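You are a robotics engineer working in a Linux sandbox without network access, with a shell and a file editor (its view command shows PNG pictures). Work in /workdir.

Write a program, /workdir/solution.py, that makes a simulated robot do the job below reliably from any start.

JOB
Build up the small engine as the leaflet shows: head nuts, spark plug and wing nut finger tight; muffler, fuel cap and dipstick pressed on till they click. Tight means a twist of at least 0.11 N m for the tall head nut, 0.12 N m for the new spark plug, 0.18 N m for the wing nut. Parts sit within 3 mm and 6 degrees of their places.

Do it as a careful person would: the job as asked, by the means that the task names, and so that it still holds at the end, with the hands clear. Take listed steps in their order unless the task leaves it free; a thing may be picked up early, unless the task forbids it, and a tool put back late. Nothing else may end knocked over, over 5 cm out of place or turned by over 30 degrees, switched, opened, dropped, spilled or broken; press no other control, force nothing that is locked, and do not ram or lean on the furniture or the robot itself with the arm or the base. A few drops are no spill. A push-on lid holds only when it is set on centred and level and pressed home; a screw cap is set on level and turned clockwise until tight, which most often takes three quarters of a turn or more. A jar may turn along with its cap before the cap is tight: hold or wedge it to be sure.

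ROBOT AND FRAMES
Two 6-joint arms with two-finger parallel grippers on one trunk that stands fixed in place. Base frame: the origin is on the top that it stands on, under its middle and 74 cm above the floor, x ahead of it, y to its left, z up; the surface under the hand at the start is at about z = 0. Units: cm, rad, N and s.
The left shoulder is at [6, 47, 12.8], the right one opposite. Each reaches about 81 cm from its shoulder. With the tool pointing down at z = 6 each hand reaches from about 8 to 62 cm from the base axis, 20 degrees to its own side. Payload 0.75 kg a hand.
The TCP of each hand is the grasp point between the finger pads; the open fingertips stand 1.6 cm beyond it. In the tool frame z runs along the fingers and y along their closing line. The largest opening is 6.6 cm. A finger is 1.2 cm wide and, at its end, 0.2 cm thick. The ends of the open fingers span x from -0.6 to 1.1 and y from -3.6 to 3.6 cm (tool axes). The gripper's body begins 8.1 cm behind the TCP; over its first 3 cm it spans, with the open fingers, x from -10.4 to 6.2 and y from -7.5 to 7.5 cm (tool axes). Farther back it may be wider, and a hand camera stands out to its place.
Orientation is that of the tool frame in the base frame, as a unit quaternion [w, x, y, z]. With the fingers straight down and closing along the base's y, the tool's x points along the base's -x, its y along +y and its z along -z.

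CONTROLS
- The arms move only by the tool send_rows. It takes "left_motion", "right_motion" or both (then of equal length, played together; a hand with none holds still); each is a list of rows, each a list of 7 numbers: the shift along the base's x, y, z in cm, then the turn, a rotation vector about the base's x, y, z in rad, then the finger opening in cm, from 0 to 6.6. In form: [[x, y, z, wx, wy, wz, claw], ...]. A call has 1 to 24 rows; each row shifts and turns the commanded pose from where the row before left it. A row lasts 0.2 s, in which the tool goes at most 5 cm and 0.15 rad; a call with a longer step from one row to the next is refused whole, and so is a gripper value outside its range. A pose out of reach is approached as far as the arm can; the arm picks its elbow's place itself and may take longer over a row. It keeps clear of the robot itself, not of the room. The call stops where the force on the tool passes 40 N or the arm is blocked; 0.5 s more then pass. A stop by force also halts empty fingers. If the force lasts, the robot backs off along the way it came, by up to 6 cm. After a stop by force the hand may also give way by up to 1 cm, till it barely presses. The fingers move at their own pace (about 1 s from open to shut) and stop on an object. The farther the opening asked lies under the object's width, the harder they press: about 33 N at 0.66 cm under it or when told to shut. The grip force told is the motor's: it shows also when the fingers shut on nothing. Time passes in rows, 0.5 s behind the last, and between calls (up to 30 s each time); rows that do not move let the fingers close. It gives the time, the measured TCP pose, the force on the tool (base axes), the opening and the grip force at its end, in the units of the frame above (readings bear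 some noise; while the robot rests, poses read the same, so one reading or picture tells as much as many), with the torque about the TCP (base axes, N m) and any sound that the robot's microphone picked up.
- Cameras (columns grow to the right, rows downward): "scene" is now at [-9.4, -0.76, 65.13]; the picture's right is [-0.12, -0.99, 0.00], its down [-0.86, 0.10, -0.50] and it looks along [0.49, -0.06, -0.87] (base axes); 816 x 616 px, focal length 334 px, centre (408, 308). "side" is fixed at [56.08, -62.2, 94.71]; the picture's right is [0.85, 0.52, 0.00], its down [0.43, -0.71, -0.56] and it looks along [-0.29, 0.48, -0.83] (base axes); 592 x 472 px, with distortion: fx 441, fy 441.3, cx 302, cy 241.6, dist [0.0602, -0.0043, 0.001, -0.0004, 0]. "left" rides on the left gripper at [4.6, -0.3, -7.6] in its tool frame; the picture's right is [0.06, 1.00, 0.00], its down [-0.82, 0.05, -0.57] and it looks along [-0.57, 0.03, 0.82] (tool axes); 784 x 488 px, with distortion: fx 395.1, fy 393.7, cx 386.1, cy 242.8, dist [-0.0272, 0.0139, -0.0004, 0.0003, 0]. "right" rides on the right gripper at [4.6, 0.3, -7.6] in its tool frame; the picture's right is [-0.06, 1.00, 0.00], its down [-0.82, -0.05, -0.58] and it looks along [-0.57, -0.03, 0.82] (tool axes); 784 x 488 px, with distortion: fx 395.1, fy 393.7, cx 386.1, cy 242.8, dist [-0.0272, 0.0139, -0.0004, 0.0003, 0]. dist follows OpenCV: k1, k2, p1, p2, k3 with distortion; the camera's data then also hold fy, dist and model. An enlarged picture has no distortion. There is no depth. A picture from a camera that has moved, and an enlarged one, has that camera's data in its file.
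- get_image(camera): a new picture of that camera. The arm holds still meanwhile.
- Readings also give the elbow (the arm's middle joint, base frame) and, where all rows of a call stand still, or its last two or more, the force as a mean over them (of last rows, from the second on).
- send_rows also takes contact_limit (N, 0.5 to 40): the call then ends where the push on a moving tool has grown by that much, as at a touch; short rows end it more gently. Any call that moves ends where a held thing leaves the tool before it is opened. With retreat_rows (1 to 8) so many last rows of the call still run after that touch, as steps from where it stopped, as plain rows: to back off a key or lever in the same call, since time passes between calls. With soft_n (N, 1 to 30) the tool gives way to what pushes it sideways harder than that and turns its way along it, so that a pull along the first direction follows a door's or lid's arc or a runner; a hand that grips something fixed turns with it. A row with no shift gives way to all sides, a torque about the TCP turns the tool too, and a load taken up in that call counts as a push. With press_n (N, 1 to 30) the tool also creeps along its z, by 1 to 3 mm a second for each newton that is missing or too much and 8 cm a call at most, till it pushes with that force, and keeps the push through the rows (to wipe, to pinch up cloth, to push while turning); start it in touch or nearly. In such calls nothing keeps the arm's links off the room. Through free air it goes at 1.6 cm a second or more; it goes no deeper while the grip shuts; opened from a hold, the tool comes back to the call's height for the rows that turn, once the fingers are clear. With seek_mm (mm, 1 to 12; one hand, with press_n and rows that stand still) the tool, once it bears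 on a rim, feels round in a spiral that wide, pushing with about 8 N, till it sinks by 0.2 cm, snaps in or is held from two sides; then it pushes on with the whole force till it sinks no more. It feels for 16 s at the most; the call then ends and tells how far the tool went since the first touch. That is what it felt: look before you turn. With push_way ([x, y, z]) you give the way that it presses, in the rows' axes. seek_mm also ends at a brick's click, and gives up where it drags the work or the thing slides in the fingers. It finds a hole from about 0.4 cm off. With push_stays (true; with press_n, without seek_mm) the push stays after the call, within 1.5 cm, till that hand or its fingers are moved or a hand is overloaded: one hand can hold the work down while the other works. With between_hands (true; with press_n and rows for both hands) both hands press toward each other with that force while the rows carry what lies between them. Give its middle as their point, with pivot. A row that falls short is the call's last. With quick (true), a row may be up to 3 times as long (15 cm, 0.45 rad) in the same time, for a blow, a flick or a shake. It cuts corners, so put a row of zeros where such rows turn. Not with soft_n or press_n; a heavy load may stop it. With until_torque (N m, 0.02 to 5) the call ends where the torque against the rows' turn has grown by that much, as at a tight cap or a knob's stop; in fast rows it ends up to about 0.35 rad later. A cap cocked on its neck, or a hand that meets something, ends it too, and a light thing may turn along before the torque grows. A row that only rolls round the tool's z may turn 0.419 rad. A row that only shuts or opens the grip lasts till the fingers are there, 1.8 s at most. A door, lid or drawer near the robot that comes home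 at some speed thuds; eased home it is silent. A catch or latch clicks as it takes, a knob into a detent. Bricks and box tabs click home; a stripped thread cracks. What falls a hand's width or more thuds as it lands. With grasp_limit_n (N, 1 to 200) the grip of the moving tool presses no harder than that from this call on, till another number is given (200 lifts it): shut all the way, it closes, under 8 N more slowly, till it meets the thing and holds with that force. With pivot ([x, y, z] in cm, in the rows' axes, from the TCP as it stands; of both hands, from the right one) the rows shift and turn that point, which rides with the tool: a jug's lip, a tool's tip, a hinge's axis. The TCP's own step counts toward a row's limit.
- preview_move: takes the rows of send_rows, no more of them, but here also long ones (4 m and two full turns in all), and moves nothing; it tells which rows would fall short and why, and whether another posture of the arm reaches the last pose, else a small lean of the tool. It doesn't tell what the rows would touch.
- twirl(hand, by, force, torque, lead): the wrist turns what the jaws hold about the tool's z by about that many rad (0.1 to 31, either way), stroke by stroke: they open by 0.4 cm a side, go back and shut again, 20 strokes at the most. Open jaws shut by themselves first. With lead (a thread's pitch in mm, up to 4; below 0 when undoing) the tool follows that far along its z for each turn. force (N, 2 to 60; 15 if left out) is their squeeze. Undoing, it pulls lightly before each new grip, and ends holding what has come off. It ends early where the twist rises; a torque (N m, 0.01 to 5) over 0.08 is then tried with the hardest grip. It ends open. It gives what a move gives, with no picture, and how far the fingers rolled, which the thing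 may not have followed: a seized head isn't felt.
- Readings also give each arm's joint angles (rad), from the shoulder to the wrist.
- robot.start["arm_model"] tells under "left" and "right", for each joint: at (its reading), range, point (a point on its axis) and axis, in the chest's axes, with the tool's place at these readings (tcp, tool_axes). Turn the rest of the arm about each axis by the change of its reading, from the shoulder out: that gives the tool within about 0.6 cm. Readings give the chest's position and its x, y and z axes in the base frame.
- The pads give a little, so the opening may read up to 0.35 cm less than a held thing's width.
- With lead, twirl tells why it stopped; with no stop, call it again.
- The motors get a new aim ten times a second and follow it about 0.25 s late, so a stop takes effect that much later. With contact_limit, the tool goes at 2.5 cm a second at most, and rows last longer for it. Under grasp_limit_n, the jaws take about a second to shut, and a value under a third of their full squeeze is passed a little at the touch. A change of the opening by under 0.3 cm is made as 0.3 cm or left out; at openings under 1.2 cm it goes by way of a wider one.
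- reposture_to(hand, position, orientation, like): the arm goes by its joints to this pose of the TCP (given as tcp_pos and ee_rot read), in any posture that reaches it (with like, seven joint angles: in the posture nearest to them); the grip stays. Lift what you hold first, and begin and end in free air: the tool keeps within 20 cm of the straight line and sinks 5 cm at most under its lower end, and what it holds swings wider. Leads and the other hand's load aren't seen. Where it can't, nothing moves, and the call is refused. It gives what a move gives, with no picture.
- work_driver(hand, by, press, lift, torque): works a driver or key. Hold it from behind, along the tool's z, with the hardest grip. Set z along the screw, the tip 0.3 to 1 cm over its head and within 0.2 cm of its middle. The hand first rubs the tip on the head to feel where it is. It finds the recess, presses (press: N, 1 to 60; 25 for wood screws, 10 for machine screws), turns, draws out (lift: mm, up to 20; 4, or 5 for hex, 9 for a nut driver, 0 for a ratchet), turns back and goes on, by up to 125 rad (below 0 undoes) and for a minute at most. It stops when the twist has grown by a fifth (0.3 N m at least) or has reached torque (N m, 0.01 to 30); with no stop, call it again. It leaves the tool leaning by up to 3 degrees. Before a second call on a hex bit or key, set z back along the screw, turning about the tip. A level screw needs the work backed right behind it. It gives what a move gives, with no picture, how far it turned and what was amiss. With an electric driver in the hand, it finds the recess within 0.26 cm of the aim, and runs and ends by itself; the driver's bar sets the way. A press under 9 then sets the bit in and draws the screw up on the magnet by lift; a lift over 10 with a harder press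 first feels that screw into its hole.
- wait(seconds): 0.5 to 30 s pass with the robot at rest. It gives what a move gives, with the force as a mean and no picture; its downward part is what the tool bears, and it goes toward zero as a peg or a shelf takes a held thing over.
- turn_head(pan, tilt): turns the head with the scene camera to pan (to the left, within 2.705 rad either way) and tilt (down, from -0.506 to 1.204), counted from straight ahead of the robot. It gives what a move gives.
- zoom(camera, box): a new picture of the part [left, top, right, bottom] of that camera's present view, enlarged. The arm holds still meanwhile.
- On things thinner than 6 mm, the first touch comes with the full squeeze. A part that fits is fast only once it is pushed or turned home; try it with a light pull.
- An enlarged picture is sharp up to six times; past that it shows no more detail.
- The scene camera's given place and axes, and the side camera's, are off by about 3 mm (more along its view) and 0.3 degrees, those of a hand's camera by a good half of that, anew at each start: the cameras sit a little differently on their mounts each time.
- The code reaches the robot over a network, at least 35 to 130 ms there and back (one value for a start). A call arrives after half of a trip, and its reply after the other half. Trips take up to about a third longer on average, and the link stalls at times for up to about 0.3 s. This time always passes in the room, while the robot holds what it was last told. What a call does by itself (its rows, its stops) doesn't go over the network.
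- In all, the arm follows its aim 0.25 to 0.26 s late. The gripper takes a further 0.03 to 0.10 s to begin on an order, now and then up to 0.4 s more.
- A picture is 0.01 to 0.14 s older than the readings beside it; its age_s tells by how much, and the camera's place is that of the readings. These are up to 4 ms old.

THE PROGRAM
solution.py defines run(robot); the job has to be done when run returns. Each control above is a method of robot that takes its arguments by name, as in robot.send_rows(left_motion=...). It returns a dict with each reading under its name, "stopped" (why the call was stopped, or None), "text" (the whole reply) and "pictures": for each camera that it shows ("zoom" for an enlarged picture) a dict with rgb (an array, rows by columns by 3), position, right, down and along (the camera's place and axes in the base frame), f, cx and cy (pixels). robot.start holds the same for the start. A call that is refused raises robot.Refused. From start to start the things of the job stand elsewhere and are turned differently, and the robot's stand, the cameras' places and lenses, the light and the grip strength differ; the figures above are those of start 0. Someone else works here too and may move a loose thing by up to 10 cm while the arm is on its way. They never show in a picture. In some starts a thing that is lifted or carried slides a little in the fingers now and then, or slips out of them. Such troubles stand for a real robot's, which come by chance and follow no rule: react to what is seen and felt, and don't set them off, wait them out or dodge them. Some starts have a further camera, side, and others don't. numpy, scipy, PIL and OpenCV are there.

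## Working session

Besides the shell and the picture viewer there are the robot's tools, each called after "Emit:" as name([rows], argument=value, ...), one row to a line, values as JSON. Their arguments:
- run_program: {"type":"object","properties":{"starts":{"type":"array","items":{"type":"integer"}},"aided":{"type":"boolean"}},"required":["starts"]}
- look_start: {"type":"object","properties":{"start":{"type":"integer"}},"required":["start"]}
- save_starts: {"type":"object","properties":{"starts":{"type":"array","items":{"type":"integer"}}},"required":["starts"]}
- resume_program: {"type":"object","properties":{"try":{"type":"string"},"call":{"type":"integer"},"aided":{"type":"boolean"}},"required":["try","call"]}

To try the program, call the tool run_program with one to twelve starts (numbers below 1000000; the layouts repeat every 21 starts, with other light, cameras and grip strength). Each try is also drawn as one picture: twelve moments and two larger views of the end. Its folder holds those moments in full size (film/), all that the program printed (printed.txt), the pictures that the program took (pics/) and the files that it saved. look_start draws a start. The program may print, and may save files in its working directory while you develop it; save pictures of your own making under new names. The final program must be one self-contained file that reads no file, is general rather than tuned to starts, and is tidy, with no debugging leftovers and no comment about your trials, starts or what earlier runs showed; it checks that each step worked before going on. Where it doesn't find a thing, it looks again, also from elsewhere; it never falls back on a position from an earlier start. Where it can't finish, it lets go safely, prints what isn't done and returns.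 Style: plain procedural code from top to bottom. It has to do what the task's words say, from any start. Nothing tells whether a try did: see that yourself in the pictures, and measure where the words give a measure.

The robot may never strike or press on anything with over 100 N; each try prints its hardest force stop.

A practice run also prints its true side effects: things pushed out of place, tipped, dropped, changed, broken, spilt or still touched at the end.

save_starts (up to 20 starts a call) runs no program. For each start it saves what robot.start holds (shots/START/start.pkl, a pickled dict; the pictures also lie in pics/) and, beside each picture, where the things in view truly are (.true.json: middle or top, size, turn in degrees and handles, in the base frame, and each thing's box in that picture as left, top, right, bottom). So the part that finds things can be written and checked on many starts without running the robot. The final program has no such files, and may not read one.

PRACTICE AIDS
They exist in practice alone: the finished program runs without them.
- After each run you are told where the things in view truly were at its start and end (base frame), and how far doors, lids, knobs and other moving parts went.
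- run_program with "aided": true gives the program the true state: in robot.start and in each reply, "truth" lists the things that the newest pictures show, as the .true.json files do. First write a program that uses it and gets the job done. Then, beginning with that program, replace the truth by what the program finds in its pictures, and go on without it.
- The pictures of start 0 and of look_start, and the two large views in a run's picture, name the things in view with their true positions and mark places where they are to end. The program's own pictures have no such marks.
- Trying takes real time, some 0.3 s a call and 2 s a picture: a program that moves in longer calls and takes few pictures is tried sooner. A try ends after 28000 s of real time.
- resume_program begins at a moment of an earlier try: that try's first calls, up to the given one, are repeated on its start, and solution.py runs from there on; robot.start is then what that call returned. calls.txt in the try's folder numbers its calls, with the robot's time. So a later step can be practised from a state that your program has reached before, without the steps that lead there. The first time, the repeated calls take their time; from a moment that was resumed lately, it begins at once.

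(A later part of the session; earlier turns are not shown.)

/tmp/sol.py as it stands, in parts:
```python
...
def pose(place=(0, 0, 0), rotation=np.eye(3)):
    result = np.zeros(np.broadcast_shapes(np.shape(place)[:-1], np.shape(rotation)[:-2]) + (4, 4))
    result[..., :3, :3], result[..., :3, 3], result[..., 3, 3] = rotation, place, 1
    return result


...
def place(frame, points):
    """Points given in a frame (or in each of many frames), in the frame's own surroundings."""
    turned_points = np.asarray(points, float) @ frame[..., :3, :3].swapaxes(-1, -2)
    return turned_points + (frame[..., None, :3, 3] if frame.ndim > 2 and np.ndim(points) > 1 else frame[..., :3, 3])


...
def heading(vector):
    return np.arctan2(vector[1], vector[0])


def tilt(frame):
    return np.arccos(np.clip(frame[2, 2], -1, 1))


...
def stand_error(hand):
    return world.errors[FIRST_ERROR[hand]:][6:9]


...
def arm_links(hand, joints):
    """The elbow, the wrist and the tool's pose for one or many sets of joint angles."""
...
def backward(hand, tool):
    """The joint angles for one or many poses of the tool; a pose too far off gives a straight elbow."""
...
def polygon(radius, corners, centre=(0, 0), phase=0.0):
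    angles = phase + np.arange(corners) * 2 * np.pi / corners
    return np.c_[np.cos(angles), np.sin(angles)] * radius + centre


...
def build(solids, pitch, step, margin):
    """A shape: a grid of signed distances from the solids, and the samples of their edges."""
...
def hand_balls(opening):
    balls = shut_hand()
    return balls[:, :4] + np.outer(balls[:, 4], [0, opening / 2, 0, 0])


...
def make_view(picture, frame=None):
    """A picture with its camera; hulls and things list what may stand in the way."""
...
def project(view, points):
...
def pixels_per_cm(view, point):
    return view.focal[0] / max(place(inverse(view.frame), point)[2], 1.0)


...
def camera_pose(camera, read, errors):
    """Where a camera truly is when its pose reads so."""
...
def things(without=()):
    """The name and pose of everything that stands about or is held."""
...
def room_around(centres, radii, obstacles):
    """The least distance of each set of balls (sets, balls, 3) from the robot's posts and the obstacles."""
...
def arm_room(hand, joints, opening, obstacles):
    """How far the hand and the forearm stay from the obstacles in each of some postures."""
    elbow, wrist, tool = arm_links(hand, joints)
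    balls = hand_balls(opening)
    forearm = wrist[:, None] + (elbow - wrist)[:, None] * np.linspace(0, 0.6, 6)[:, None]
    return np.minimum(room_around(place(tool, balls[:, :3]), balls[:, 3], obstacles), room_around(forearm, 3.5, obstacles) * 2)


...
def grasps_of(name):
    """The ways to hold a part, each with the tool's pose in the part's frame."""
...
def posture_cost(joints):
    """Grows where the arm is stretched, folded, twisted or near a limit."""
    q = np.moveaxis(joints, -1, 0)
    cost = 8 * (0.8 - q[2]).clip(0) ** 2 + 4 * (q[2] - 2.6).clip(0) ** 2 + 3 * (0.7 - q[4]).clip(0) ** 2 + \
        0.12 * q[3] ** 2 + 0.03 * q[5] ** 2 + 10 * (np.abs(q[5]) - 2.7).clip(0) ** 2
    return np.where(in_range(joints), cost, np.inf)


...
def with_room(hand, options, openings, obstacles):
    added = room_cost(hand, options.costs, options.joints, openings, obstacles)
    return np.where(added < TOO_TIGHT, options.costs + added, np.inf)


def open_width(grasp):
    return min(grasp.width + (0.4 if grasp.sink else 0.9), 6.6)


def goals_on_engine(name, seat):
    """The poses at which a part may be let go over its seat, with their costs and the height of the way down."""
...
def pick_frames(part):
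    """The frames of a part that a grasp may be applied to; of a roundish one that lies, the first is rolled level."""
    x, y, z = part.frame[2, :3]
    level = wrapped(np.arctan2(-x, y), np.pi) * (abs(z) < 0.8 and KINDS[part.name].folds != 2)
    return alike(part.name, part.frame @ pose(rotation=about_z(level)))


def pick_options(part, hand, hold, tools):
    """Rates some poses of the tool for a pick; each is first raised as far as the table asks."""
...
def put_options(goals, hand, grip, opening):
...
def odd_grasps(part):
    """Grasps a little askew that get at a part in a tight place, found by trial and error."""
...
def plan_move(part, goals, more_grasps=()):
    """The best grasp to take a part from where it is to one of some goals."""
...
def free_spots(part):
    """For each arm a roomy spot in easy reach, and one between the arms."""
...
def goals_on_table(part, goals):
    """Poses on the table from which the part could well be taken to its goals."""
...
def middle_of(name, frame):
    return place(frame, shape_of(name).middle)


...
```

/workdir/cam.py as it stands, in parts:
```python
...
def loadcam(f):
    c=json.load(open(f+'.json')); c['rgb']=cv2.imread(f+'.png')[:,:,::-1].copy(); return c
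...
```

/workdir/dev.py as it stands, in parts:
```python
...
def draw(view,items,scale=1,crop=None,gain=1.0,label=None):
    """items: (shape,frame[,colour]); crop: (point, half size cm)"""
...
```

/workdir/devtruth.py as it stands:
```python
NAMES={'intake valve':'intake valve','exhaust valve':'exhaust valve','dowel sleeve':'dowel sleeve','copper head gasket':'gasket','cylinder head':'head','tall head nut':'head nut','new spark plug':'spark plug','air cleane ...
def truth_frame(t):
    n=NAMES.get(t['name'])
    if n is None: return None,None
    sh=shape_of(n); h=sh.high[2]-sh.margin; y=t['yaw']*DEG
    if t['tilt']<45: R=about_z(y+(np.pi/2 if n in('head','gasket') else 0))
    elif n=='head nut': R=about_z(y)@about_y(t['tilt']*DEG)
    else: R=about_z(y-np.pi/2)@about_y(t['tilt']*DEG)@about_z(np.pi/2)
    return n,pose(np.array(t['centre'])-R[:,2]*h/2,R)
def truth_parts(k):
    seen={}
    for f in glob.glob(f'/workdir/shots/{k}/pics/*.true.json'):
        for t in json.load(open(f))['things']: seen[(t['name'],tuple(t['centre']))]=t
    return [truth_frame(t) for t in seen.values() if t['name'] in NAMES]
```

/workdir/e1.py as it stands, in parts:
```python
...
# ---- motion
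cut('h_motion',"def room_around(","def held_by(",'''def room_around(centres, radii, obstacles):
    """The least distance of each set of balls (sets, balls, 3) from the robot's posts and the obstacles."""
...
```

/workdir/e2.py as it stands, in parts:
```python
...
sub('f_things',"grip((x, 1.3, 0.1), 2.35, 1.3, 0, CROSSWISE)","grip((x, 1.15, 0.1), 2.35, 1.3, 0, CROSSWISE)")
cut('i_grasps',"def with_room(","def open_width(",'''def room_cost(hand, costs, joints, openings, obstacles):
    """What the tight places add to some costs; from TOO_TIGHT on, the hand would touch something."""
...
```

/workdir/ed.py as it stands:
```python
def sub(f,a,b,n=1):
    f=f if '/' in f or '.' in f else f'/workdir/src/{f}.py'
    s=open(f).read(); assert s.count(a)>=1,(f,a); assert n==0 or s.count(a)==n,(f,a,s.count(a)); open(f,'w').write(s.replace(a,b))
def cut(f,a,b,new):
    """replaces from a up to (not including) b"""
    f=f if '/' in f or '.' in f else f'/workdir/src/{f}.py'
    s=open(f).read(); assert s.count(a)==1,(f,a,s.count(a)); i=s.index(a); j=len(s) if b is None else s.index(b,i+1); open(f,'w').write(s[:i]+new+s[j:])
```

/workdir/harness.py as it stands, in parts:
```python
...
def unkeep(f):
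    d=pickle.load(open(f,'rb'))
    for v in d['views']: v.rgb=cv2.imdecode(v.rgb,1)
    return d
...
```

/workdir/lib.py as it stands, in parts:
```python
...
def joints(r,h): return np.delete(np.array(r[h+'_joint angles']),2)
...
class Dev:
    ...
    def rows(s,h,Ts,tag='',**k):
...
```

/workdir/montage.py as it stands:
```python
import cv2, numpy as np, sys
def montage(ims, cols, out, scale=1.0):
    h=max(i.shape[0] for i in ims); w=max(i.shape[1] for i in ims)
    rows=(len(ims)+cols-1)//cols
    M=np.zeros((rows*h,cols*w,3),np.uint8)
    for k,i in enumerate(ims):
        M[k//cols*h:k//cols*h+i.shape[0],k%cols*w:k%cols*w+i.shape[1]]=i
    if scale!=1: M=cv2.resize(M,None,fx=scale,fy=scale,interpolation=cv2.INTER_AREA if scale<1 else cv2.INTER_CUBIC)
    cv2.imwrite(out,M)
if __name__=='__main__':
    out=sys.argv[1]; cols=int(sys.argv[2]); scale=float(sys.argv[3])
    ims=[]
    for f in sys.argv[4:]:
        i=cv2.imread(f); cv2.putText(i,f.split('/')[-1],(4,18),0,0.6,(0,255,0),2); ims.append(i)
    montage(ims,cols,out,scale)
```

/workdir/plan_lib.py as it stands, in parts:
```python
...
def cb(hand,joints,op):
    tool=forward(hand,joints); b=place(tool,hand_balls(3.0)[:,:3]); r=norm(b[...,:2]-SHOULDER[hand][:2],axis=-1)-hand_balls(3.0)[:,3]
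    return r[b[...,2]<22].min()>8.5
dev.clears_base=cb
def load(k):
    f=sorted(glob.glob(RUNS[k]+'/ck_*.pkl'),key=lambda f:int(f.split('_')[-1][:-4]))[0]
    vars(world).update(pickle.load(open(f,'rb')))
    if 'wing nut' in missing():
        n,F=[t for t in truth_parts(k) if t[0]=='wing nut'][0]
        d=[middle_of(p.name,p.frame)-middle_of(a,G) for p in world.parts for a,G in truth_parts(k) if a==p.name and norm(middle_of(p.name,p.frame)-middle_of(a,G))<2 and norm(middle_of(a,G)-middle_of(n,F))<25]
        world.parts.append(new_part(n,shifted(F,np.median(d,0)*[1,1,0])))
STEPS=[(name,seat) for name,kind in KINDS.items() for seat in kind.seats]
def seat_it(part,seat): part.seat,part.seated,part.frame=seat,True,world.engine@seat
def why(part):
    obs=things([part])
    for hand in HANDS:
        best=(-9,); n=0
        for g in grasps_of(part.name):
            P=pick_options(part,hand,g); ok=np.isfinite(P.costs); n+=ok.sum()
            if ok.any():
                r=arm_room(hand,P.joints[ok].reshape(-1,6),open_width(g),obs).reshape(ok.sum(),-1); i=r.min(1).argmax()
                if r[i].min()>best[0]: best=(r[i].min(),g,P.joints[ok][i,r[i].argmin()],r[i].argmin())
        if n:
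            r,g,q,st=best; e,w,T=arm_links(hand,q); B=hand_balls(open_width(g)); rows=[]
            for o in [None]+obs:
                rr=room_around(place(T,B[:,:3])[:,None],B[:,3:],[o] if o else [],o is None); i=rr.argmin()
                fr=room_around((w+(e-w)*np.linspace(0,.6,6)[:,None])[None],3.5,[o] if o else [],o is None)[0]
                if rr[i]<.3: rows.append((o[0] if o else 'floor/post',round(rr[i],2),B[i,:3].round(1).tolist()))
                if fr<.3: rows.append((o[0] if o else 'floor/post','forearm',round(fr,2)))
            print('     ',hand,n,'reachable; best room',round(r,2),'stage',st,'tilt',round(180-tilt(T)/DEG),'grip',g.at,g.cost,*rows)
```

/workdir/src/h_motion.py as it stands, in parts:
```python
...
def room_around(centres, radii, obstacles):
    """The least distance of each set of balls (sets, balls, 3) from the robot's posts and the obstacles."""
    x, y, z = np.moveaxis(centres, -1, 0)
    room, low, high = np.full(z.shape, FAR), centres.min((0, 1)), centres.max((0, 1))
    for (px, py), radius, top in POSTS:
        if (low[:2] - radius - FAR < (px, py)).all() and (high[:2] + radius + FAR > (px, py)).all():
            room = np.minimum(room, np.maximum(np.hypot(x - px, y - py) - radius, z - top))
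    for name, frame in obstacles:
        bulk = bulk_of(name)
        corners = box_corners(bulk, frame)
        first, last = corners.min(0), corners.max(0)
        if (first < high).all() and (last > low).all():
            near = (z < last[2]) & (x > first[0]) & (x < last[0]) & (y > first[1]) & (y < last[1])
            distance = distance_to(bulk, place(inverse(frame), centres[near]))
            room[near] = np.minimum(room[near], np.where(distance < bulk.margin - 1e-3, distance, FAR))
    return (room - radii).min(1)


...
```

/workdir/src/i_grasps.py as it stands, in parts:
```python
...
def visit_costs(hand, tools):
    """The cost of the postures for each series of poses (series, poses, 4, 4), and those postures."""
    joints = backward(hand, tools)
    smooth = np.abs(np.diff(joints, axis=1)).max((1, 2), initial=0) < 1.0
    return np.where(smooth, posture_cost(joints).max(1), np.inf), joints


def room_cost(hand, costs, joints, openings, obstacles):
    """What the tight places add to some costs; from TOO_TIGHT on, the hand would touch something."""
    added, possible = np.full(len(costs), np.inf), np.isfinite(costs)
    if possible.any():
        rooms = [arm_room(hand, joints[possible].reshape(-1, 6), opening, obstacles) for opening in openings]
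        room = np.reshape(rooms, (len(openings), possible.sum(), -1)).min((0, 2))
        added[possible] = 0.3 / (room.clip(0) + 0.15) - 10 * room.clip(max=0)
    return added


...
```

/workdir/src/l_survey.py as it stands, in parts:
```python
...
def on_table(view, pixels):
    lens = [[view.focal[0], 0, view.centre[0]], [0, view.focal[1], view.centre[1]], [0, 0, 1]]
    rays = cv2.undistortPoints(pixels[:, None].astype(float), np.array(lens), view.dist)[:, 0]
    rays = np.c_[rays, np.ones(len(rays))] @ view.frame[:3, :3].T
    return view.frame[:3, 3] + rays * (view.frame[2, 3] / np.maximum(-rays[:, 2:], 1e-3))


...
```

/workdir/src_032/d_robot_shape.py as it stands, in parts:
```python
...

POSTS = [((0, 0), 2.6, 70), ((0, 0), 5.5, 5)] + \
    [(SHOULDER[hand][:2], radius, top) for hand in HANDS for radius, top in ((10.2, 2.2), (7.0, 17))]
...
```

```bash
cd /workdir && python3 - <<'E'
from ed import *
cut('plan_lib.py','def why(part):',None,'''def why(part,more=()):
    obs=things([part])
    for hand in HANDS:
        bests=[]; n=0
        for g in [*grasps_of(part.name),*more]:
            P=pick_options(part,hand,g,pick_frames(part)@g.tool); ok=np.isfinite(P.costs); n+=ok.sum()
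            if ok.any():
                r=arm_room(hand,P.joints[ok].reshape(-1,6),open_width(g),obs).reshape(ok.sum(),-1); i=r.min(1).argmax()
                bests.append((r[i].min(),g,P.joints[ok][i,r[i].argmin()],r[i].argmin(),P.costs[ok][i],P.joints[ok][i]))
        for r,g,q,st,c,Q in sorted(bests,key=lambda b:-b[0])[:3]:
            e,w,T=arm_links(hand,q); B=hand_balls(open_width(g)); rows=[]
            for o in [None]+obs:
                rr=room_around(place(T,B[:,:3])[:,None],B[:,3:],[o] if o else []); i=rr.argmin()
                if o is None: base=rr[i]
                fr=room_around((w+(e-w)*np.linspace(0,.6,6)[:,None])[None],3.5,[o] if o else [])[0]
                if rr[i]<.3 and (o is None or rr[i]<base): rows.append((o[0] if o else 'post',round(rr[i],2),B[i,:3].round(1).tolist()))
                if fr<.3: rows.append((o[0] if o else 'post','forearm',round(fr,2)))
            print('     ',hand,n,'reachable; room',round(r,2),'cost',round(c,2),'stage',st,'tilt',round(180-tilt(T)/DEG),'grip',g.at,'base',cb(hand,Q,3),q,*rows)
def upto(k,name):
    load(k)
    for n,seat in STEPS:
        ps=[p for p in world.parts if p.name==n and not p.seated]
        if n==name: ps[0].seat=seat; return ps[0]
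        seat_it(ps[0],seat)
''')
E
python3 - <<'E'
from plan_lib import *
p=upto(18,'wing nut'); print(p.frame); why(p); print(len(odd_grasps(p))); why(p,odd_grasps(p))
p=upto(13,'pan'); why(p); print(len(odd_grasps(p))); why(p,odd_grasps(p)); print([(n,F[:2,3].round(1)) for n,F in things()if norm(F[:2,3]-p.frame[:2,3])<20])
E
```

```text
[[ -0.78  -0.     0.63   4.85]
 [  0.63  -0.     0.78 -36.08]
 [ -0.     1.     0.     0.8 ]
 [  0.     0.     0.     1.  ]]
      right 51 reachable; room -0.14 cost 2.68 stage 2 tilt 52 grip [0.   0.45 0.46] base True [ 2.13  0.23  2.43 -0.27  1.38  2.99] ('post', np.float64(-0.14), [-0.6, -1.1, 1.6])
      right 51 reachable; room -0.16 cost 2.35 stage 2 tilt 45 grip [0.   0.45 0.46] base True [ 2.1   0.11  2.49 -0.26  1.31  2.95] ('post', np.float64(-0.16), [-0.6, -1.1, 1.6])
      right 51 reachable; room -0.16 cost 1.45 stage 2 tilt 45 grip [0.   0.45 0.46] base True [ 2.1   0.11  2.49 -0.26  1.31 -0.19] ('post', np.float64(-0.16), [0.6, 1.1, 1.6])
6
      right 57 reachable; room 0.52 cost 0.91 stage 2 tilt 20 grip [0.   0.   1.25] base False [ 1.45 -0.2   2.63  0.11  1.05  0.08]
      right 57 reachable; room 0.52 cost 0.91 stage 2 tilt 19 grip [0.   0.   1.25] base False [ 1.44 -0.21  2.64  0.11  1.04  0.07]
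      right 57 reachable; room 0.4 cost 0.67 stage 2 tilt 21 grip [0.   0.   1.25] base False [ 1.47 -0.19  2.62  0.09  1.06  0.17]
      left 206 reachable; room 3.0 cost 0.22 stage 0 tilt 1 grip [0.  0.  0.8] base True [-0.73  0.79  0.87 -0.02  1.48 -1.4 ]
      left 206 reachable; room 3.0 cost 0.52 stage 0 tilt 16 grip [0.  0.  0.8] base True [-0.61  0.78  0.91 -0.28  1.46  1.64]
      left 206 reachable; room 3.0 cost 0.64 stage 0 tilt 24 grip [0.  0.  0.8] base True [-0.55  0.69  1.13 -0.42  1.28  1.51]
      right 18 reachable; room -1.35 cost 1.11 stage 2 tilt 44 grip [0.  0.  0.8] base True [ 0.79  1.06  0.73  0.63  0.81 -0.98] ('engine', np.float64(-1.35), [2.0, 7.5, -8.0])
      right 18 reachable; room -1.35 cost 1.23 stage 2 tilt 44 grip [0.  0.  0.8] base True [0.79 1.06 0.73 0.63 0.81 2.16] ('engine', np.float64(-1.35), [-2.0, -7.5, -8.0])
      right 18 reachable; room -1.41 cost 0.93 stage 0 tilt 36 grip [0.  0.  0.8] base True [ 0.85  0.83  0.96  0.3   0.76 -0.5 ] ('engine', np.float64(-1.41), [2.0, 7.5, -11.2]) ('head', np.float64(-0.33), [-2.0, 7.5, -11.2]) ('gasket', np.float64(-0.3), [-2.0, 7.5, -11.2])
6
      left 309 reachable; room 3.0 cost 0.22 stage 0 tilt 1 grip [0.  0.  0.8] base True [-0.73  0.79  0.87 -0.02  1.48 -1.4 ]
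      left 309 reachable; room 3.0 cost 0.52 stage 0 tilt 16 grip [0.  0.  0.8] base True [-0.61  0.78  0.91 -0.28  1.46  1.64]
      left 309 reachable; room 3.0 cost 0.64 stage 0 tilt 24 grip [0.  0.  0.8] base True [-0.55  0.69  1.13 -0.42  1.28  1.51]
      right 33 reachable; room -0.4 cost 1.42 stage 1 tilt 41 grip [0.  0.  0.8] base True [0.81 0.96 0.84 0.53 0.78 2.34] ('engine', np.float64(-0.4), [-2.0, -7.5, -8.0])
      right 33 reachable; room -0.45 cost 1.37 stage 1 tilt 40 grip [0.  0.  0.8] base True [0.81 0.97 0.83 0.5  0.79 2.36] ('engine', np.float64(-0.45), [-2.0, -7.5, -8.0])
      right 33 reachable; room -0.48 cost 1.35 stage 2 tilt 42 grip [0.  0.  0.8] base True [0.81 1.05 0.74 0.53 0.79 2.33] ('engine', np.float64(-0.48), [-2.0, -7.5, -8.0])
[('engine', array([32. ,  2.5])), ('stand', array([52.8, 28.6])), ('head', array([32. ,  2.5])), ('dowel sleeve', array([29. ,  6.5])), ('gasket', array([32. ,  2.5])), ('spark plug', array([32. ,  1.3])), ('exhaust valve', array([33.6, -0.1])), ('head nut', array([29. ,  6.5])), ('intake valve', array([30.4, -0.1])), ('head nut', array([35.6, -1.5])), ('head nut', array([35. ,  6.5])), ('dowel sleeve', array([35.6, -1.5])), ('pan', array([47.7,  9.9]))]
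```

```bash
cd /workdir && cat t_self.py | head -60; cat t_prev2.py | head -40; python3 - <<'E'
from plan_lib import *
p=upto(13,'pan'); print(free_spots(p)); g=goals_on_engine('pan',p.seat); T=goals_on_table(p,g); print(T.frames[::24,:3,3],T.costs[::24])
print([(n,middle_of(n,F)[:2].round()) for n,F in things()])
E
```

```text
exec(open('/workdir/dev.py').read())
def selfroom(h,q,op=3):
    e,w,t=arm_links(h,q); b=hand_balls(op); P=place(t,b[:,:3]); S=SHOULDER[h]
    def seg(a,c):
        s=np.clip((P-a)@(c-a)/((c-a)@(c-a)),0,1); d=norm(P-a-s[:,None]*(c-a),axis=1)-b[:,3]; return round(d.min(),1),b[d.argmin(),:3].round()
    return 'base',seg(S*[1,1,0],S),'upper',seg(S,e),'post',seg(np.zeros(3),UP*70)[0],'wrist-sh',round(norm(w-S),1)
if __name__=='__main__':
  for run in sorted(glob.glob('runs/0*/log.pkl')):
    try: L=pickle.load(open(run,'rb'))
    except Exception: continue
    seen=[]
    for x in L:
        if not isinstance(x,tuple) or len(x)!=4: continue
        n,name,k,r=x
        for key in r:
            if 'out of reach' in key:
                h=key.split()[0]; world.reading=r; q=backward(h,read_tool(h))
                if any(np.abs(q-s).max()<.1 for s in seen): continue
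                seen.append(q); print(run[5:-8],n,h,q,str(r[key])[:90],*selfroom(h,q))
  print(selfroom('left',np.array([-0.78,-0.29,2.67,0.27,0.79,-2.14])))
exec(open('/workdir/dev.py').read())
from scipy.optimize import least_squares
B=pickle.load(open('selfB.pkl','rb')); S=SHOULDER['left']
def model(p,B):
    pts=np.array([[0,0,p[0]],[p[1],p[2],p[3]],[p[1],-p[2],p[3]],[p[4],0,p[5]],[p[6],0,p[7]],[0,0,p[8]]]); r=p[[9,10,10,11,12,13]]
    P=place(B,pts); rad=norm(P[...,:2]-S[:2],axis=-1)
    d=np.hypot(rad,np.maximum(P[...,2]-p[14],0))-r
    return d
best=None; rng=np.random.default_rng(0)
for k in range(40):
    p0=np.array([0,0,5,-9,4,-8,-7,-12,-15,13,12,11,10,12,10.])+rng.normal(size=15)*1.5
    R=least_squares(lambda p:model(p,B).min(1),p0,loss='soft_l1',f_scale=.3)
    if best is None or R.cost<best.cost: best=R
d=model(best.x,B); print(best.x,np.bincount(d.argmin(1)),np.percentile(d.min(1),[0,5,25,50,75,95,100]))
for j in range(6):
    s=d.argmin(1)==j
    if s.any(): print(j,np.percentile(d.min(1)[s],[0,10,50,90,100]))
[array([38.5, 25.5]), array([ 22. , -16.5]), array([13.,  3.])]
[[ 38.5  25.5   0.1]
 [ 22.  -16.5   0.1]
 [ 13.    3.    0.1]] [1.87 0.43 0.43]
[('engine', array([32.,  4.])), ('leaflet', array([ 61., -30.])), ('stand', array([53., 29.])), ('rack', array([ 46., -19.])), ('head', array([32.,  3.])), ('dowel sleeve', array([29.,  7.])), ('gasket', array([32.,  3.])), ('dipstick', array([ 46., -26.])), ('spark plug', array([32.,  1.])), ('exhaust valve', array([34., -0.])), ('head nut', array([29.,  7.])), ('wing nut', array([ 31., -22.])), ('muffler', array([23., 53.])), ('element', array([10., -7.])), ('lid', array([ 39., -44.])), ('fuel cap', array([60., 47.])), ('strainer', array([10., 26.])), ('intake valve', array([30., -0.])), ('head nut', array([36.,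 -1.])), ('head nut', array([35.,  7.])), ('head nut', array([28., -1.])), ('dowel sleeve', array([36., -1.])), ('pan', array([48., 10.]))]
```

```bash
cd /workdir && python3 t_prev2.py; python3 - <<'E'
from plan_lib import *
p=upto(13,'pan'); g=goals_on_engine('pan',p.seat); T=goals_on_table(p,g); b=plan_move(p,T); print(b.cost,plan_move(p,g).cost)
for gr in grasps_of('pan'):
    P=pick_options(p,'left',gr,pick_frames(p)@gr.tool); Q=put_options(T,'left',gr.tool,open_width(gr))
    print(round(np.arccos(-gr.tool[2,2])/DEG),P.costs.min(initial=np.inf),Q.costs.min(initial=np.inf),with_room(hand='left',options=P,openings=[6.6],obstacles=things([p])).min(initial=np.inf),with_room(hand='left',options=Q,openings=[5.8,6.6],obstacles=things([p])).min(initial=np.inf))
E
```

```text
[ -2.91  -0.12   2.96  -6.69  10.3   -3.62 -12.69  -6.17 -14.99  16.8   20.71  12.04  15.26  22.01  -5.81] [  1 115  94   9  25   4] [-1.36 -0.83 -0.36  0.01  0.3   0.85  1.32]
0 [0. 0. 0. 0. 0.]
1 [-1.36 -0.49 -0.01  0.64  1.17]
2 [-1.31 -0.62  0.01  0.71  1.32]
3 [-0.82 -0.45 -0.03  0.31  0.72]
4 [-1.24 -0.81  0.05  0.74  1.17]
5 [-0.13 -0.09 -0.    0.1   0.15]
inf inf
180 0.14325716102453295 inf 0.30893758141727956 inf
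172 0.3002567929155351 inf 0.425704244063316 inf
165 0.4678547932933871 inf 0.5741844242486528 inf
157 0.6441600487478323 inf 0.7393981439859275 inf
150 0.8265322113361 inf 0.9217703065741952 inf
142 1.0113682035299918 inf 1.106606298768087 inf
135 1.1942947698502049 inf 1.2895328650883 inf
128 1.3707250446335861 inf 1.4659631398716813 inf
120 inf inf inf inf
113 inf inf inf inf
105 inf inf inf inf
97 inf inf inf inf
90 inf inf inf inf
82 inf inf inf inf
75 inf inf inf inf
67 inf inf inf inf
60 inf inf inf inf
52 inf inf inf inf
45 inf 0.9083871680524171 inf 2.0403499588999936
38 inf 0.759378473761434 inf 1.4207981100077376
30 inf 0.6334884745097823 inf 0.8807375902583898
22 inf 0.5467054937315755 inf 0.789897462538465
15 inf 0.4836350540643325 inf 0.7027368068627532
7 inf 0.4453562164161756 inf 0.6120999802334623
0 inf 0.4325242272027479 inf 0.5847147875717508
8 inf 0.44535998662447845 inf 0.604501306100823
15 inf 0.4875471140639941 inf 0.6486726793052323
23 inf 0.6095259481432952 inf 0.8481048874789177
30 inf 0.6335745440779947 inf 0.8935163542653619
38 inf 0.800553393842915 inf 1.0251742503316126
45 inf 1.0085539490958648 inf 1.4659701009824664
52 inf 1.2134168208200007 inf 2.2453859095675544
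60 inf inf inf inf
68 inf inf inf inf
75 inf inf inf inf
82 inf inf inf inf
90 inf inf inf inf
98 inf inf inf inf
105 inf inf inf inf
112 inf inf inf inf
120 inf inf inf inf
128 inf inf inf inf
135 1.135092228314248 inf 1.635614768981115 inf
142 0.974483641813584 inf 1.0836008010256002 inf
150 0.8130888479523714 inf 0.9083269431904666 inf
158 0.6539174406563972 inf 0.7491555358944925 inf
165 0.4560846493206983 inf 0.6045095988319474 inf
172 0.2828639595592573 inf 0.4533063559643664 inf
```

```bash
cd /workdir && rm -f v/a.png; cat > t_b.py <<'E'
from plan_lib import *
W=pickle.load(open(sorted(glob.glob('runs/032_start18/ck_*.pkl'),key=lambda f:int(f.split('_')[-1][:-4]))[0],'rb')); vars(world).update(W)
print(stand_error('right'),stand_error('left'))
ims=[]
sh=build([rod(10.2,0,2.2),rod(7,0,17)],.3,.2,.3); F=pose(SHOULDER['right']*[1,1,0]+stand_error('right')*[1,1,0])
for f in ('046_scene','065_zoom'):
    v=make_view(loadcam('runs/032_start18/pics/'+f)); v.frame=camera_pose('scene',v.frame,world.errors); ims.append(draw(v,[(sh,F)],crop=((6,-42,2),13,600),gain=1.5))
v=unkeep('runs/032_start18/views/0120_survey.pkl')['views'][0]; v.hulls=[]; ims.append(draw(v,[(sh,F)],crop=((6,-42,2),13,600),gain=1.5))
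montage(ims,3,'v/a.png')
E
python3 t_b.py
```

```text
[ 0.14 -0.65  0.02] [0.6  0.23 0.09]
```

View /workdir/v/a.png

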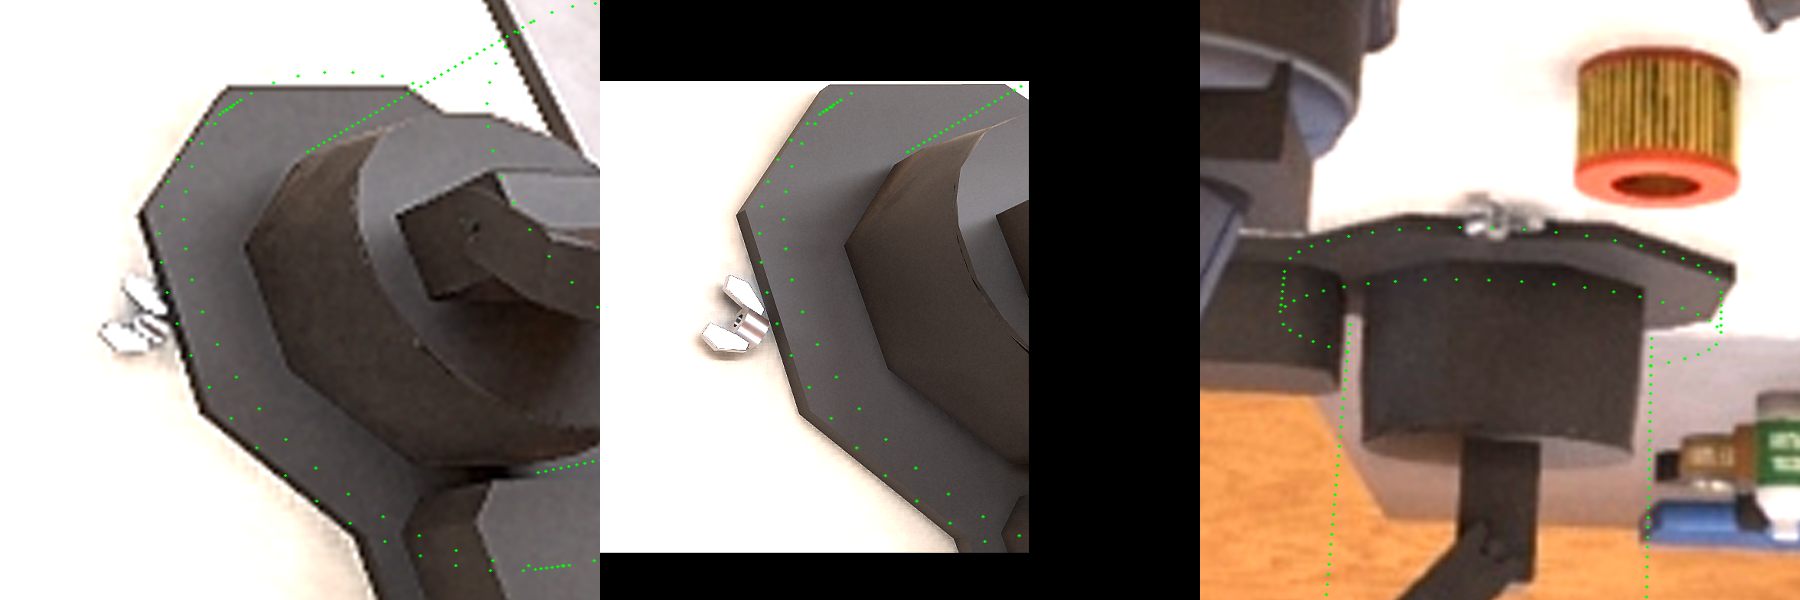

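```bash
cd /workdir && cat > t_b.py <<'E'
from plan_lib import *
W=pickle.load(open(sorted(glob.glob('runs/032_start18/ck_*.pkl'),key=lambda f:int(f.split('_')[-1][:-4]))[0],'rb')); vars(world).update(W)
v=make_view(loadcam('runs/032_start18/pics/065_zoom')); v.frame=camera_pose('scene',v.frame,world.errors)
c=project(v,np.array((6,-42,2.))); r=13*pixels_per_cm(v,np.array((6,-42,2.))); s=600/(2*r); o=c-r
def bp(u,z):
    p=on_table(v,np.array([np.array(u)/s+o]))[0]; e=v.frame[:3,3]; q=p+(e-p)*z/e[2]-SHOULDER['right']*[1,1,0]; return q[:2],round(norm(q[:2]),2),round(heading(q)/DEG)
for u in [(137,215),(200,413),(355,538)]: print('foot',bp(u,0))
for u in [(228,86),(410,86),(146,211),(208,410)]: print('top',[bp(u,z) for z in (.5,.8,1.2)])
for u in [(245,246),(288,368),(295,165)]: print('cyl',bp(u,.8))
E
python3 t_b.py
```

```text
foot (array([4.24, 9.76]), np.float64(10.64), 67)
foot (array([-4.19,  9.75]), np.float64(10.61), 113)
foot (array([-8.9 ,  5.02]), np.float64(10.22), 151)
top [(array([10.28,  3.68]), np.float64(10.92), 20), (array([10.17,  3.88]), np.float64(10.88), 21), (array([10.01,  4.14]), np.float64(10.84), 22)]
top [(array([10.3 , -5.11]), np.float64(11.5), -26), (array([10.18, -4.87]), np.float64(11.28), -26), (array([10.02, -4.55]), np.float64(11.01), -24)]
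top [(array([4.27, 9.57]), np.float64(10.48), 66), (array([4.18, 9.75]), np.float64(10.61), 67), (array([4.06, 9.98]), np.float64(10.77), 68)]
top [(array([-4.15,  9.65]), np.float64(10.51), 113), (array([-4.2 ,  9.82]), np.float64(10.68), 113), (array([-4.27, 10.05]), np.float64(10.92), 113)]
cyl (array([2.62, 5.79]), np.float64(6.36), 66)
cyl (array([-2.53,  5.8 ]), np.float64(6.33), 114)
cyl (array([6.32, 2.13]), np.float64(6.67), 19)
```

```bash
cd /workdir && python3 - <<'E'
from dev import *
from scipy.optimize import least_squares
B=pickle.load(open('selfB.pkl','rb')); S=SHOULDER['left']; B=np.array(B)
print(len(B),np.percentile(B[:,2,3],[0,25,50,75,100]),np.percentile(np.arccos(-B[:,2,2])/DEG,[0,25,50,75,100]))
B=B[B[:,2,3]<6]
def m(p): return norm(place(B,(p[3],0,p[0]))-[*S[:2],p[1]],axis=-1)-p[2]
R=least_squares(m,[-6,-5,20,0],loss='soft_l1'); print(len(B),R.x,np.percentile(m(R.x),[0,5,25,50,75,95,100]))
def m(p): return norm(place(B,(0,0,p[0]))[:,:2]-S[:2],axis=-1)-p[1]
R=least_squares(m,[-6,12],loss='soft_l1'); print(R.x,np.percentile(m(R.x),[0,5,25,50,75,95,100]))
E
```

```text
248 [1.51 1.77 2.01 2.27 2.5 ] [ 0.64 12.71 25.99 40.96 56.69]
248 [ -8.25 -13.35  28.77  -0.43] [-2.01 -1.42 -0.59  0.06  0.54  1.25  3.49]
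[-8.55 17.99] [-4.17 -2.65 -0.91  0.02  0.95  2.36  5.58]
```

```bash
cd /workdir && python3 - <<'E'
from ed import *
cut('d_robot_shape','POSTS = [',None,'''POSTS = [((0, 0), 2.6, 70), ((0, 0), 5.5, 5)] + \\
    [(SHOULDER[hand][:2], half, top) for hand in HANDS for half, top in ((10.15, 0.85), (6.6, 17))]  # octagons
POST_CORNERS = [np.array([(*corner, z) for corner in polygon(1.083 * half + 0.3, 8, at, np.pi / 8) for z in (0, top)])
                for at, half, top in POSTS]
''')
cut('h_motion',"    for (px, py), radius, top in POSTS:","    for name, frame in obstacles:",'''    for (px, py), half, top in POSTS:
        if (low[:2] - half - FAR < (px, py)).all() and (high[:2] + half + FAR > (px, py)).all():
            dx, dy = np.abs(x - px), np.abs(y - py)
            room = np.minimum(room, np.maximum(np.max([dx, dy, (dx + dy) / np.sqrt(2)], 0) - half, z - top))
''')
sub('i_grasps','''    return np.where(smooth, posture_cost(joints).max(1), np.inf), joints''','''    crowding = (30.3 - norm(place(tools, -8.3 * UP) - SHOULDER[hand] + 26 * UP, axis=-1)).clip(0)  # the hand's body at its own base
    return np.where(smooth, (posture_cost(joints) + 0.5 * crowding).max(1), np.inf), joints''')
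sub('plan_lib.py',"    return r[b[...,2]<22].min()>8.5","    return norm(place(tool,-8.3*UP)-SHOULDER[hand]+26*UP,axis=-1).min()>29.3")
E
python3 - <<'E'
from plan_lib import *
p=upto(18,'wing nut'); why(p); why(p,odd_grasps(p))
g=goals_on_engine(p.name,p.seat); print(plan_move(p,g).cost); b=plan_move(p,goals_on_table(p,g),odd_grasps(p)); print(b.cost)
E
```

```text
      right 51 reachable; room 0.2 cost 4.01 stage 2 tilt 45 grip [0.   0.45 0.46] base False [ 2.1   0.11  2.49 -0.26  1.31  2.95] ('post', np.float64(0.2), [-0.1, -0.9, 1.6])
      right 51 reachable; room 0.18 cost 2.89 stage 2 tilt 38 grip [0.   0.45 0.46] base False [ 2.07 -0.    2.54 -0.25  1.23 -0.23] ('post', np.float64(0.18), [-0.1, 1.1, 1.6])
      right 51 reachable; room 0.17 cost 2.75 stage 2 tilt 30 grip [0.   0.45 0.46] base False [ 2.03 -0.12  2.6  -0.23  1.16 -0.28] ('post', np.float64(0.17), [0.2, 0.9, 1.6])
      right 57 reachable; room 0.42 cost 2.41 stage 2 tilt 20 grip [0.   0.   1.25] base False [ 1.45 -0.21  2.64  0.11  1.05  0.08]
      right 57 reachable; room 0.35 cost 2.27 stage 2 tilt 20 grip [0.   0.   1.25] base False [ 1.45 -0.21  2.64  0.11  1.04  0.11]
      right 57 reachable; room 0.31 cost 2.19 stage 2 tilt 19 grip [0.   0.   1.25] base False [ 1.45 -0.21  2.64  0.11  1.04  0.14]
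inf
inf
```

```bash
cd /workdir && cat t_prev.py | head -50; python3 - <<'E'
from dev import *
B=np.array(pickle.load(open('selfB.pkl','rb'))); S=SHOULDER['left']
rows=[]
for T in B:
    d=(T[:3,3]-S)*[1,1,0]; r=norm(d); o=d/r; t=np.cross(UP,o)
    rows.append((r,np.arcsin(-T[:3,2]@o)/DEG,np.arcsin(-T[:3,2]@t)/DEG,heading([T[:3,0]@o,T[:3,0]@t])/DEG,heading(d)/DEG,T[2,3],*backward('left',T)))
rows=np.array(sorted(rows)); print(rows[:28])
E
```

```text
exec(open('/workdir/dev.py').read())
import re
out=pickle.load(open('runs/027_start0/prev.pkl','rb')); h='left'; B=[]
for Q,t in out:
    m=re.search(r"row 6 \(row 6: the arm would meet the robot's body; short by ([\d.]+)",t)
    if not m or 'short: row 6' not in t: continue
    T0,T1=forward(h,Q[0]),forward(h,Q[-1]); T=shifted(T1,unit(T0[:3,3]-T1[:3,3])*float(m[1])); B.append(T)
B=np.array(B); print(len(B)); pickle.dump(B,open('selfB.pkl','wb'))
S=SHOULDER[h]; b=hand_balls(3.0); rows=[]
for T in B:
    P=place(T,b[:,:3]); s=np.clip(P[:,2],0,12.8); d=norm(P-np.c_[np.tile(S[:2],(len(P),1)),s],axis=1)-b[:,3]; k=d.argmin(); q=backward(h,T)
    rows.append([d[k],*b[k,:3],P[k,2],q[2],q[4],norm(T[:2,3]-S[:2])])
rows=np.array(rows)
for name,sel in (('rail',np.abs(rows[:,2])>4),('bracket',rows[:,1]<-4),('camera',rows[:,1]>4),('motor',(np.abs(rows[:,2])<=4)&(np.abs(rows[:,1])<=4)&(rows[:,3]<-9)),('finger',(np.abs(rows[:,2])<=4)&(np.abs(rows[:,1])<=4)&(rows[:,3]>=-9))):
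    if sel.any(): print(name,sel.sum(),np.percentile(rows[sel,0],[0,10,50,90,100]))
print(rows[np.argsort(-rows[:,0])][:12]); print(rows[np.argsort(rows[:,0])][:8])Traceback (most recent call last):
  File "<stdin>", line 6, in <module>
  File "/workdir/src/b_arm.py", line 55, in backward
    x, y, z = np.moveaxis(tool[..., :3, 3] - tool[..., :3, 2] * HAND - SHOULDER[hand] - stand_error(hand), -1, 0)
                                                                                        ~~~~~~~~~~~^^^^^^
  File "/workdir/src/b_arm.py", line 21, in stand_error
    return world.errors[FIRST_ERROR[hand]:][6:9]
           ^^^^^^^^^^^^
AttributeError: 'types.SimpleNamespace' object has no attribute 'errors'
```

```bash
cd /workdir && python3 - <<'E'
from dev import *
world.errors=np.zeros(40)
B=np.array(pickle.load(open('selfB.pkl','rb'))); S=SHOULDER['left']
rows=[]
for T in B:
    d=(T[:3,3]-S)*[1,1,0]; r=norm(d); o=d/r; t=np.cross(UP,o)
    rows.append((r,np.arcsin(-T[:3,2]@o)/DEG,np.arcsin(-T[:3,2]@t)/DEG,heading([T[:3,0]@o,T[:3,0]@t])/DEG,heading(d)/DEG,T[2,3],*backward('left',T)))
rows=np.array(sorted(rows)); print('r out tang xdir head z'); print(rows[:30].round(1)); print(np.percentile(rows[:,1],[0,10,50,90,100]))
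E
```

```text
r out tang xdir head z
[[  11.    32.8    1.2 -173.   -87.9    1.5   -1.5   -0.     2.6   -0.     1.2   -0.1]
 [  11.3   46.4   -3.   167.5  -52.3    2.3   -1.     0.1    2.5    0.     1.4    0.1]
 [  11.3   41.8  -19.4  175.2  -46.8    1.9   -1.1    0.2    2.5    0.2    1.3   -0.2]
 [  11.3   45.2    1.7   24.6  -93.4    2.3   -1.6    0.1    2.5   -0.     1.3    2.9]
 [  11.6   33.    -8.   173.4  -58.3    2.3   -1.1   -0.     2.5    0.1    1.2   -0. ]
 [  11.6   46.9    3.9  161.9  -68.3    1.9   -1.1    0.2    2.4   -0.     1.4    0.3]
 [  11.8   30.5    2.3 -175.8   -5.     1.6   -0.    -0.1    2.6   -0.     1.2   -0. ]
 [  11.8   47.7  -15.4  174.3  -23.7    1.7   -0.6    0.2    2.4    0.1    1.4   -0.1]
 [  11.9   42.6    5.   -14.3   -5.3    1.8   -0.     0.1    2.5   -0.     1.3   -2.9]
 [  11.9   40.8   -2.4  -15.3  -86.3    1.7   -1.5    0.1    2.5    0.     1.3   -3. ]
 [  12.    18.3   -3.2  -14.5  -47.2    2.    -0.9   -0.3    2.7    0.     1.1   -3. ]
 [  12.1   53.4   10.4  174.4  -14.9    2.4   -0.1    0.3    2.4   -0.1    1.5    0.1]
 [  12.4   36.6   15.9 -173.8  -37.4    2.4   -0.4    0.1    2.5   -0.1    1.3    0.1]
 [  12.4   39.2   -4.7  173.   -31.1    2.4   -0.6    0.1    2.5    0.     1.3    0. ]
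 [  12.6   30.2   -0.8  -17.8  -33.9    2.    -0.6   -0.1    2.5    0.     1.2   -2.9]
 [  12.7   31.1   15.1 -166.5   -6.     1.9    0.1    0.     2.5   -0.1    1.2    0. ]
 [  12.7   17.5   -5.9  -24.3  -59.4    1.9   -1.1   -0.2    2.6    0.1    1.    -2.9]
 [  12.8   17.9   -2.     8.4  -59.4    1.9   -1.1   -0.2    2.6    0.     1.     3. ]
 [  13.    47.6   -3.3  165.3  -20.6    2.4   -0.4    0.2    2.4    0.     1.4    0.1]
 [  13.    43.   -11.4  -30.6  -87.5    1.8   -1.7    0.2    2.4    0.1    1.3   -2.9]
 [  13.1    4.8   -0.4  178.6  -40.     2.4   -0.7   -0.4    2.7    0.     0.9    0. ]
 [  13.3   30.2   29.2 -154.6  -81.     2.3   -1.     0.1    2.5   -0.3    1.3    0. ]
 [  13.3    5.3   -1.3  175.8   11.     2.2    0.2   -0.4    2.7    0.     0.9    0. ]
 [  13.3   41.6  -29.2  -54.1  -56.1    2.2   -1.3    0.3    2.4    0.2    1.4   -2.8]
 [  13.7   48.6  -12.3  144.2  -16.4    1.8   -0.4    0.3    2.3    0.1    1.4    0.3]
 [  13.7   10.    -0.1 -163.3  -75.4    2.    -1.3   -0.3    2.7    0.     0.9   -0.3]
 [  14.     2.8   -1.5  165.5  -43.6    1.5   -0.8   -0.4    2.8    0.     0.8    0.2]
 [  14.2   29.1  -28.1  128.9  -73.8    1.8   -1.7    0.1    2.5    0.3    1.3    0.3]
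 [  14.2   19.6    5.7   29.5   13.5    1.9    0.3   -0.1    2.6   -0.1    1.1    2.8]
 [  14.2    2.5   -0.5  160.6  -48.4    2.    -0.9   -0.4    2.7    0.     0.9    0.3]]
[-51.31 -26.81  -0.23  29.34  53.39]
```

```bash
cd /workdir && python3 - <<'E'
from dev import *
from scipy.optimize import least_squares
B=np.array(pickle.load(open('selfB.pkl','rb'))); S=SHOULDER['left']
for lim in (14.5,17,40):
  C=B[norm(B[:,:2,3]-S[:2],axis=1)<lim]
  def m(p):
    P=place(C,[(p[3],p[1],p[0]),(p[3],-p[1],p[0])]); return norm(P-[*S[:2],p[4]],axis=-1).min(1)-p[2]
  R=least_squares(m,[-8,5,18,0,0],loss='soft_l1'); print(len(C),R.x,np.percentile(m(R.x),[0,5,25,50,75,95,100]))
  def m(p):
    P=place(C,[(0,p[1],p[0]),(0,-p[1],p[0])]); return norm(P-[*S[:2],0],axis=-1).min(1)-p[2]
  R=least_squares(m,[-8,5,18],loss='soft_l1'); print(len(C),R.x,np.percentile(m(R.x),[0,5,25,50,75,95,100]))
E
```

```text
33 [-11.73   0.75  31.71  -0.63 -14.15] [-1.09 -0.84 -0.23 -0.02  0.31  0.66  0.9 ]
33 [-3.15  3.24 14.59] [-1.06 -0.98 -0.27  0.06  0.17  0.93  1.35]
110 [-5.24  3.05 19.67 -0.09 -6.2 ] [-1.32 -0.9  -0.28 -0.02  0.25  0.9   1.15]
110 [-4.03  3.23 15.48] [-1.27 -0.77 -0.33 -0.03  0.32  0.92  1.26]
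248 [ -8.08   1.72  25.63  -0.37 -10.39] [-1.88 -1.17 -0.45 -0.03  0.45  1.11  4.55]
248 [-8.55 -1.85 19.14] [-1.92 -1.27 -0.53 -0.01  0.43  1.88  6.02]
```

```bash
cd /workdir && python3 - <<'E'
from ed import *
cut('i_grasps',"    crowding = (30.3","def room_cost",'''    from_base = norm(place(tools, [(0, 3.2, -4), (0, -3.2, -4)]) - SHOULDER[hand] * [1, 1, 0], axis=-1).min(-1)
    return np.where(smooth, (posture_cost(joints) + 0.8 * (16.5 - from_base).clip(0)).max(1), np.inf), joints


''')
sub('plan_lib.py',"    return norm(place(tool,-8.3*UP)-SHOULDER[hand]+26*UP,axis=-1).min()>29.3","    return norm(place(tool,[(0,3.2,-4),(0,-3.2,-4)])-SHOULDER[hand]*[1,1,0],axis=-1).min()>15.5")
E
python3 - <<'E'
from plan_lib import *
p=upto(18,'wing nut'); why(p); why(p,odd_grasps(p))
for g in odd_grasps(p):
    P=pick_options(p,'right',g,pick_frames(p)@g.tool); i=P.costs.argmin(); print(g.at,g.cost,P.costs[i],P.joints[i,2],norm(place(P.tools[i],[(0,3.2,-4),(0,-3.2,-4)])-SHOULDER['right']*[1,1,0],axis=-1).min())
E
```

```text
      right 51 reachable; room 0.2 cost 4.77 stage 2 tilt 45 grip [0.   0.45 0.46] base False [ 2.1   0.11  2.49 -0.26  1.31  2.95] ('post', np.float64(0.2), [-0.1, -0.9, 1.6])
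      right 51 reachable; room 0.18 cost 3.94 stage 2 tilt 38 grip [0.   0.45 0.46] base False [ 2.07 -0.    2.54 -0.25  1.23 -0.23] ('post', np.float64(0.18), [-0.1, 1.1, 1.6])
      right 51 reachable; room 0.17 cost 4.08 stage 2 tilt 30 grip [0.   0.45 0.46] base False [ 2.03 -0.12  2.6  -0.23  1.16 -0.28] ('post', np.float64(0.17), [0.2, 0.9, 1.6])
      right 57 reachable; room 0.46 cost 2.88 stage 2 tilt 14 grip [0.   0.   1.25] base False [ 1.6  -0.28  2.68  0.    1.    0.3 ]
      right 57 reachable; room 0.39 cost 2.77 stage 2 tilt 16 grip [0.   0.   1.25] base False [ 1.62 -0.26  2.66 -0.01  1.01  0.37]
      right 57 reachable; room 0.37 cost 2.77 stage 2 tilt 30 grip [0.   0.   1.25] base False [ 1.37 -0.05  2.55  0.15  1.17 -0.05]
[0.   0.   1.25] 0.8 2.766301845235053 [ 1.37 -0.05  2.55  0.15  1.17 -0.05] 14.73952848458368
[0.   0.   1.25] 0.7503126803066444 2.8750855019597763 [ 1.6  -0.28  2.68  0.    1.    0.3 ] 13.970767999933859
[0.   0.   1.25] 0.5879214681415335 2.766291540459295 [ 1.62 -0.26  2.66 -0.01  1.01  0.37] 14.008680473961228
[0.   0.45 0.46] 1.150304833501683 3.164045290330432 [ 1.97  0.2   2.41 -0.18  1.38 -0.11] 14.633924945774096
[0.   0.45 0.46] 1.1311548300227134 3.1565595279109147 [ 1.97  0.19  2.42 -0.18  1.37 -0.12] 14.606569384948035
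[0.   0.45 0.46] 1.1358195589641185 3.154017211779074 [ 1.97  0.21  2.41 -0.18  1.38 -0.12] 14.644527220245031
```

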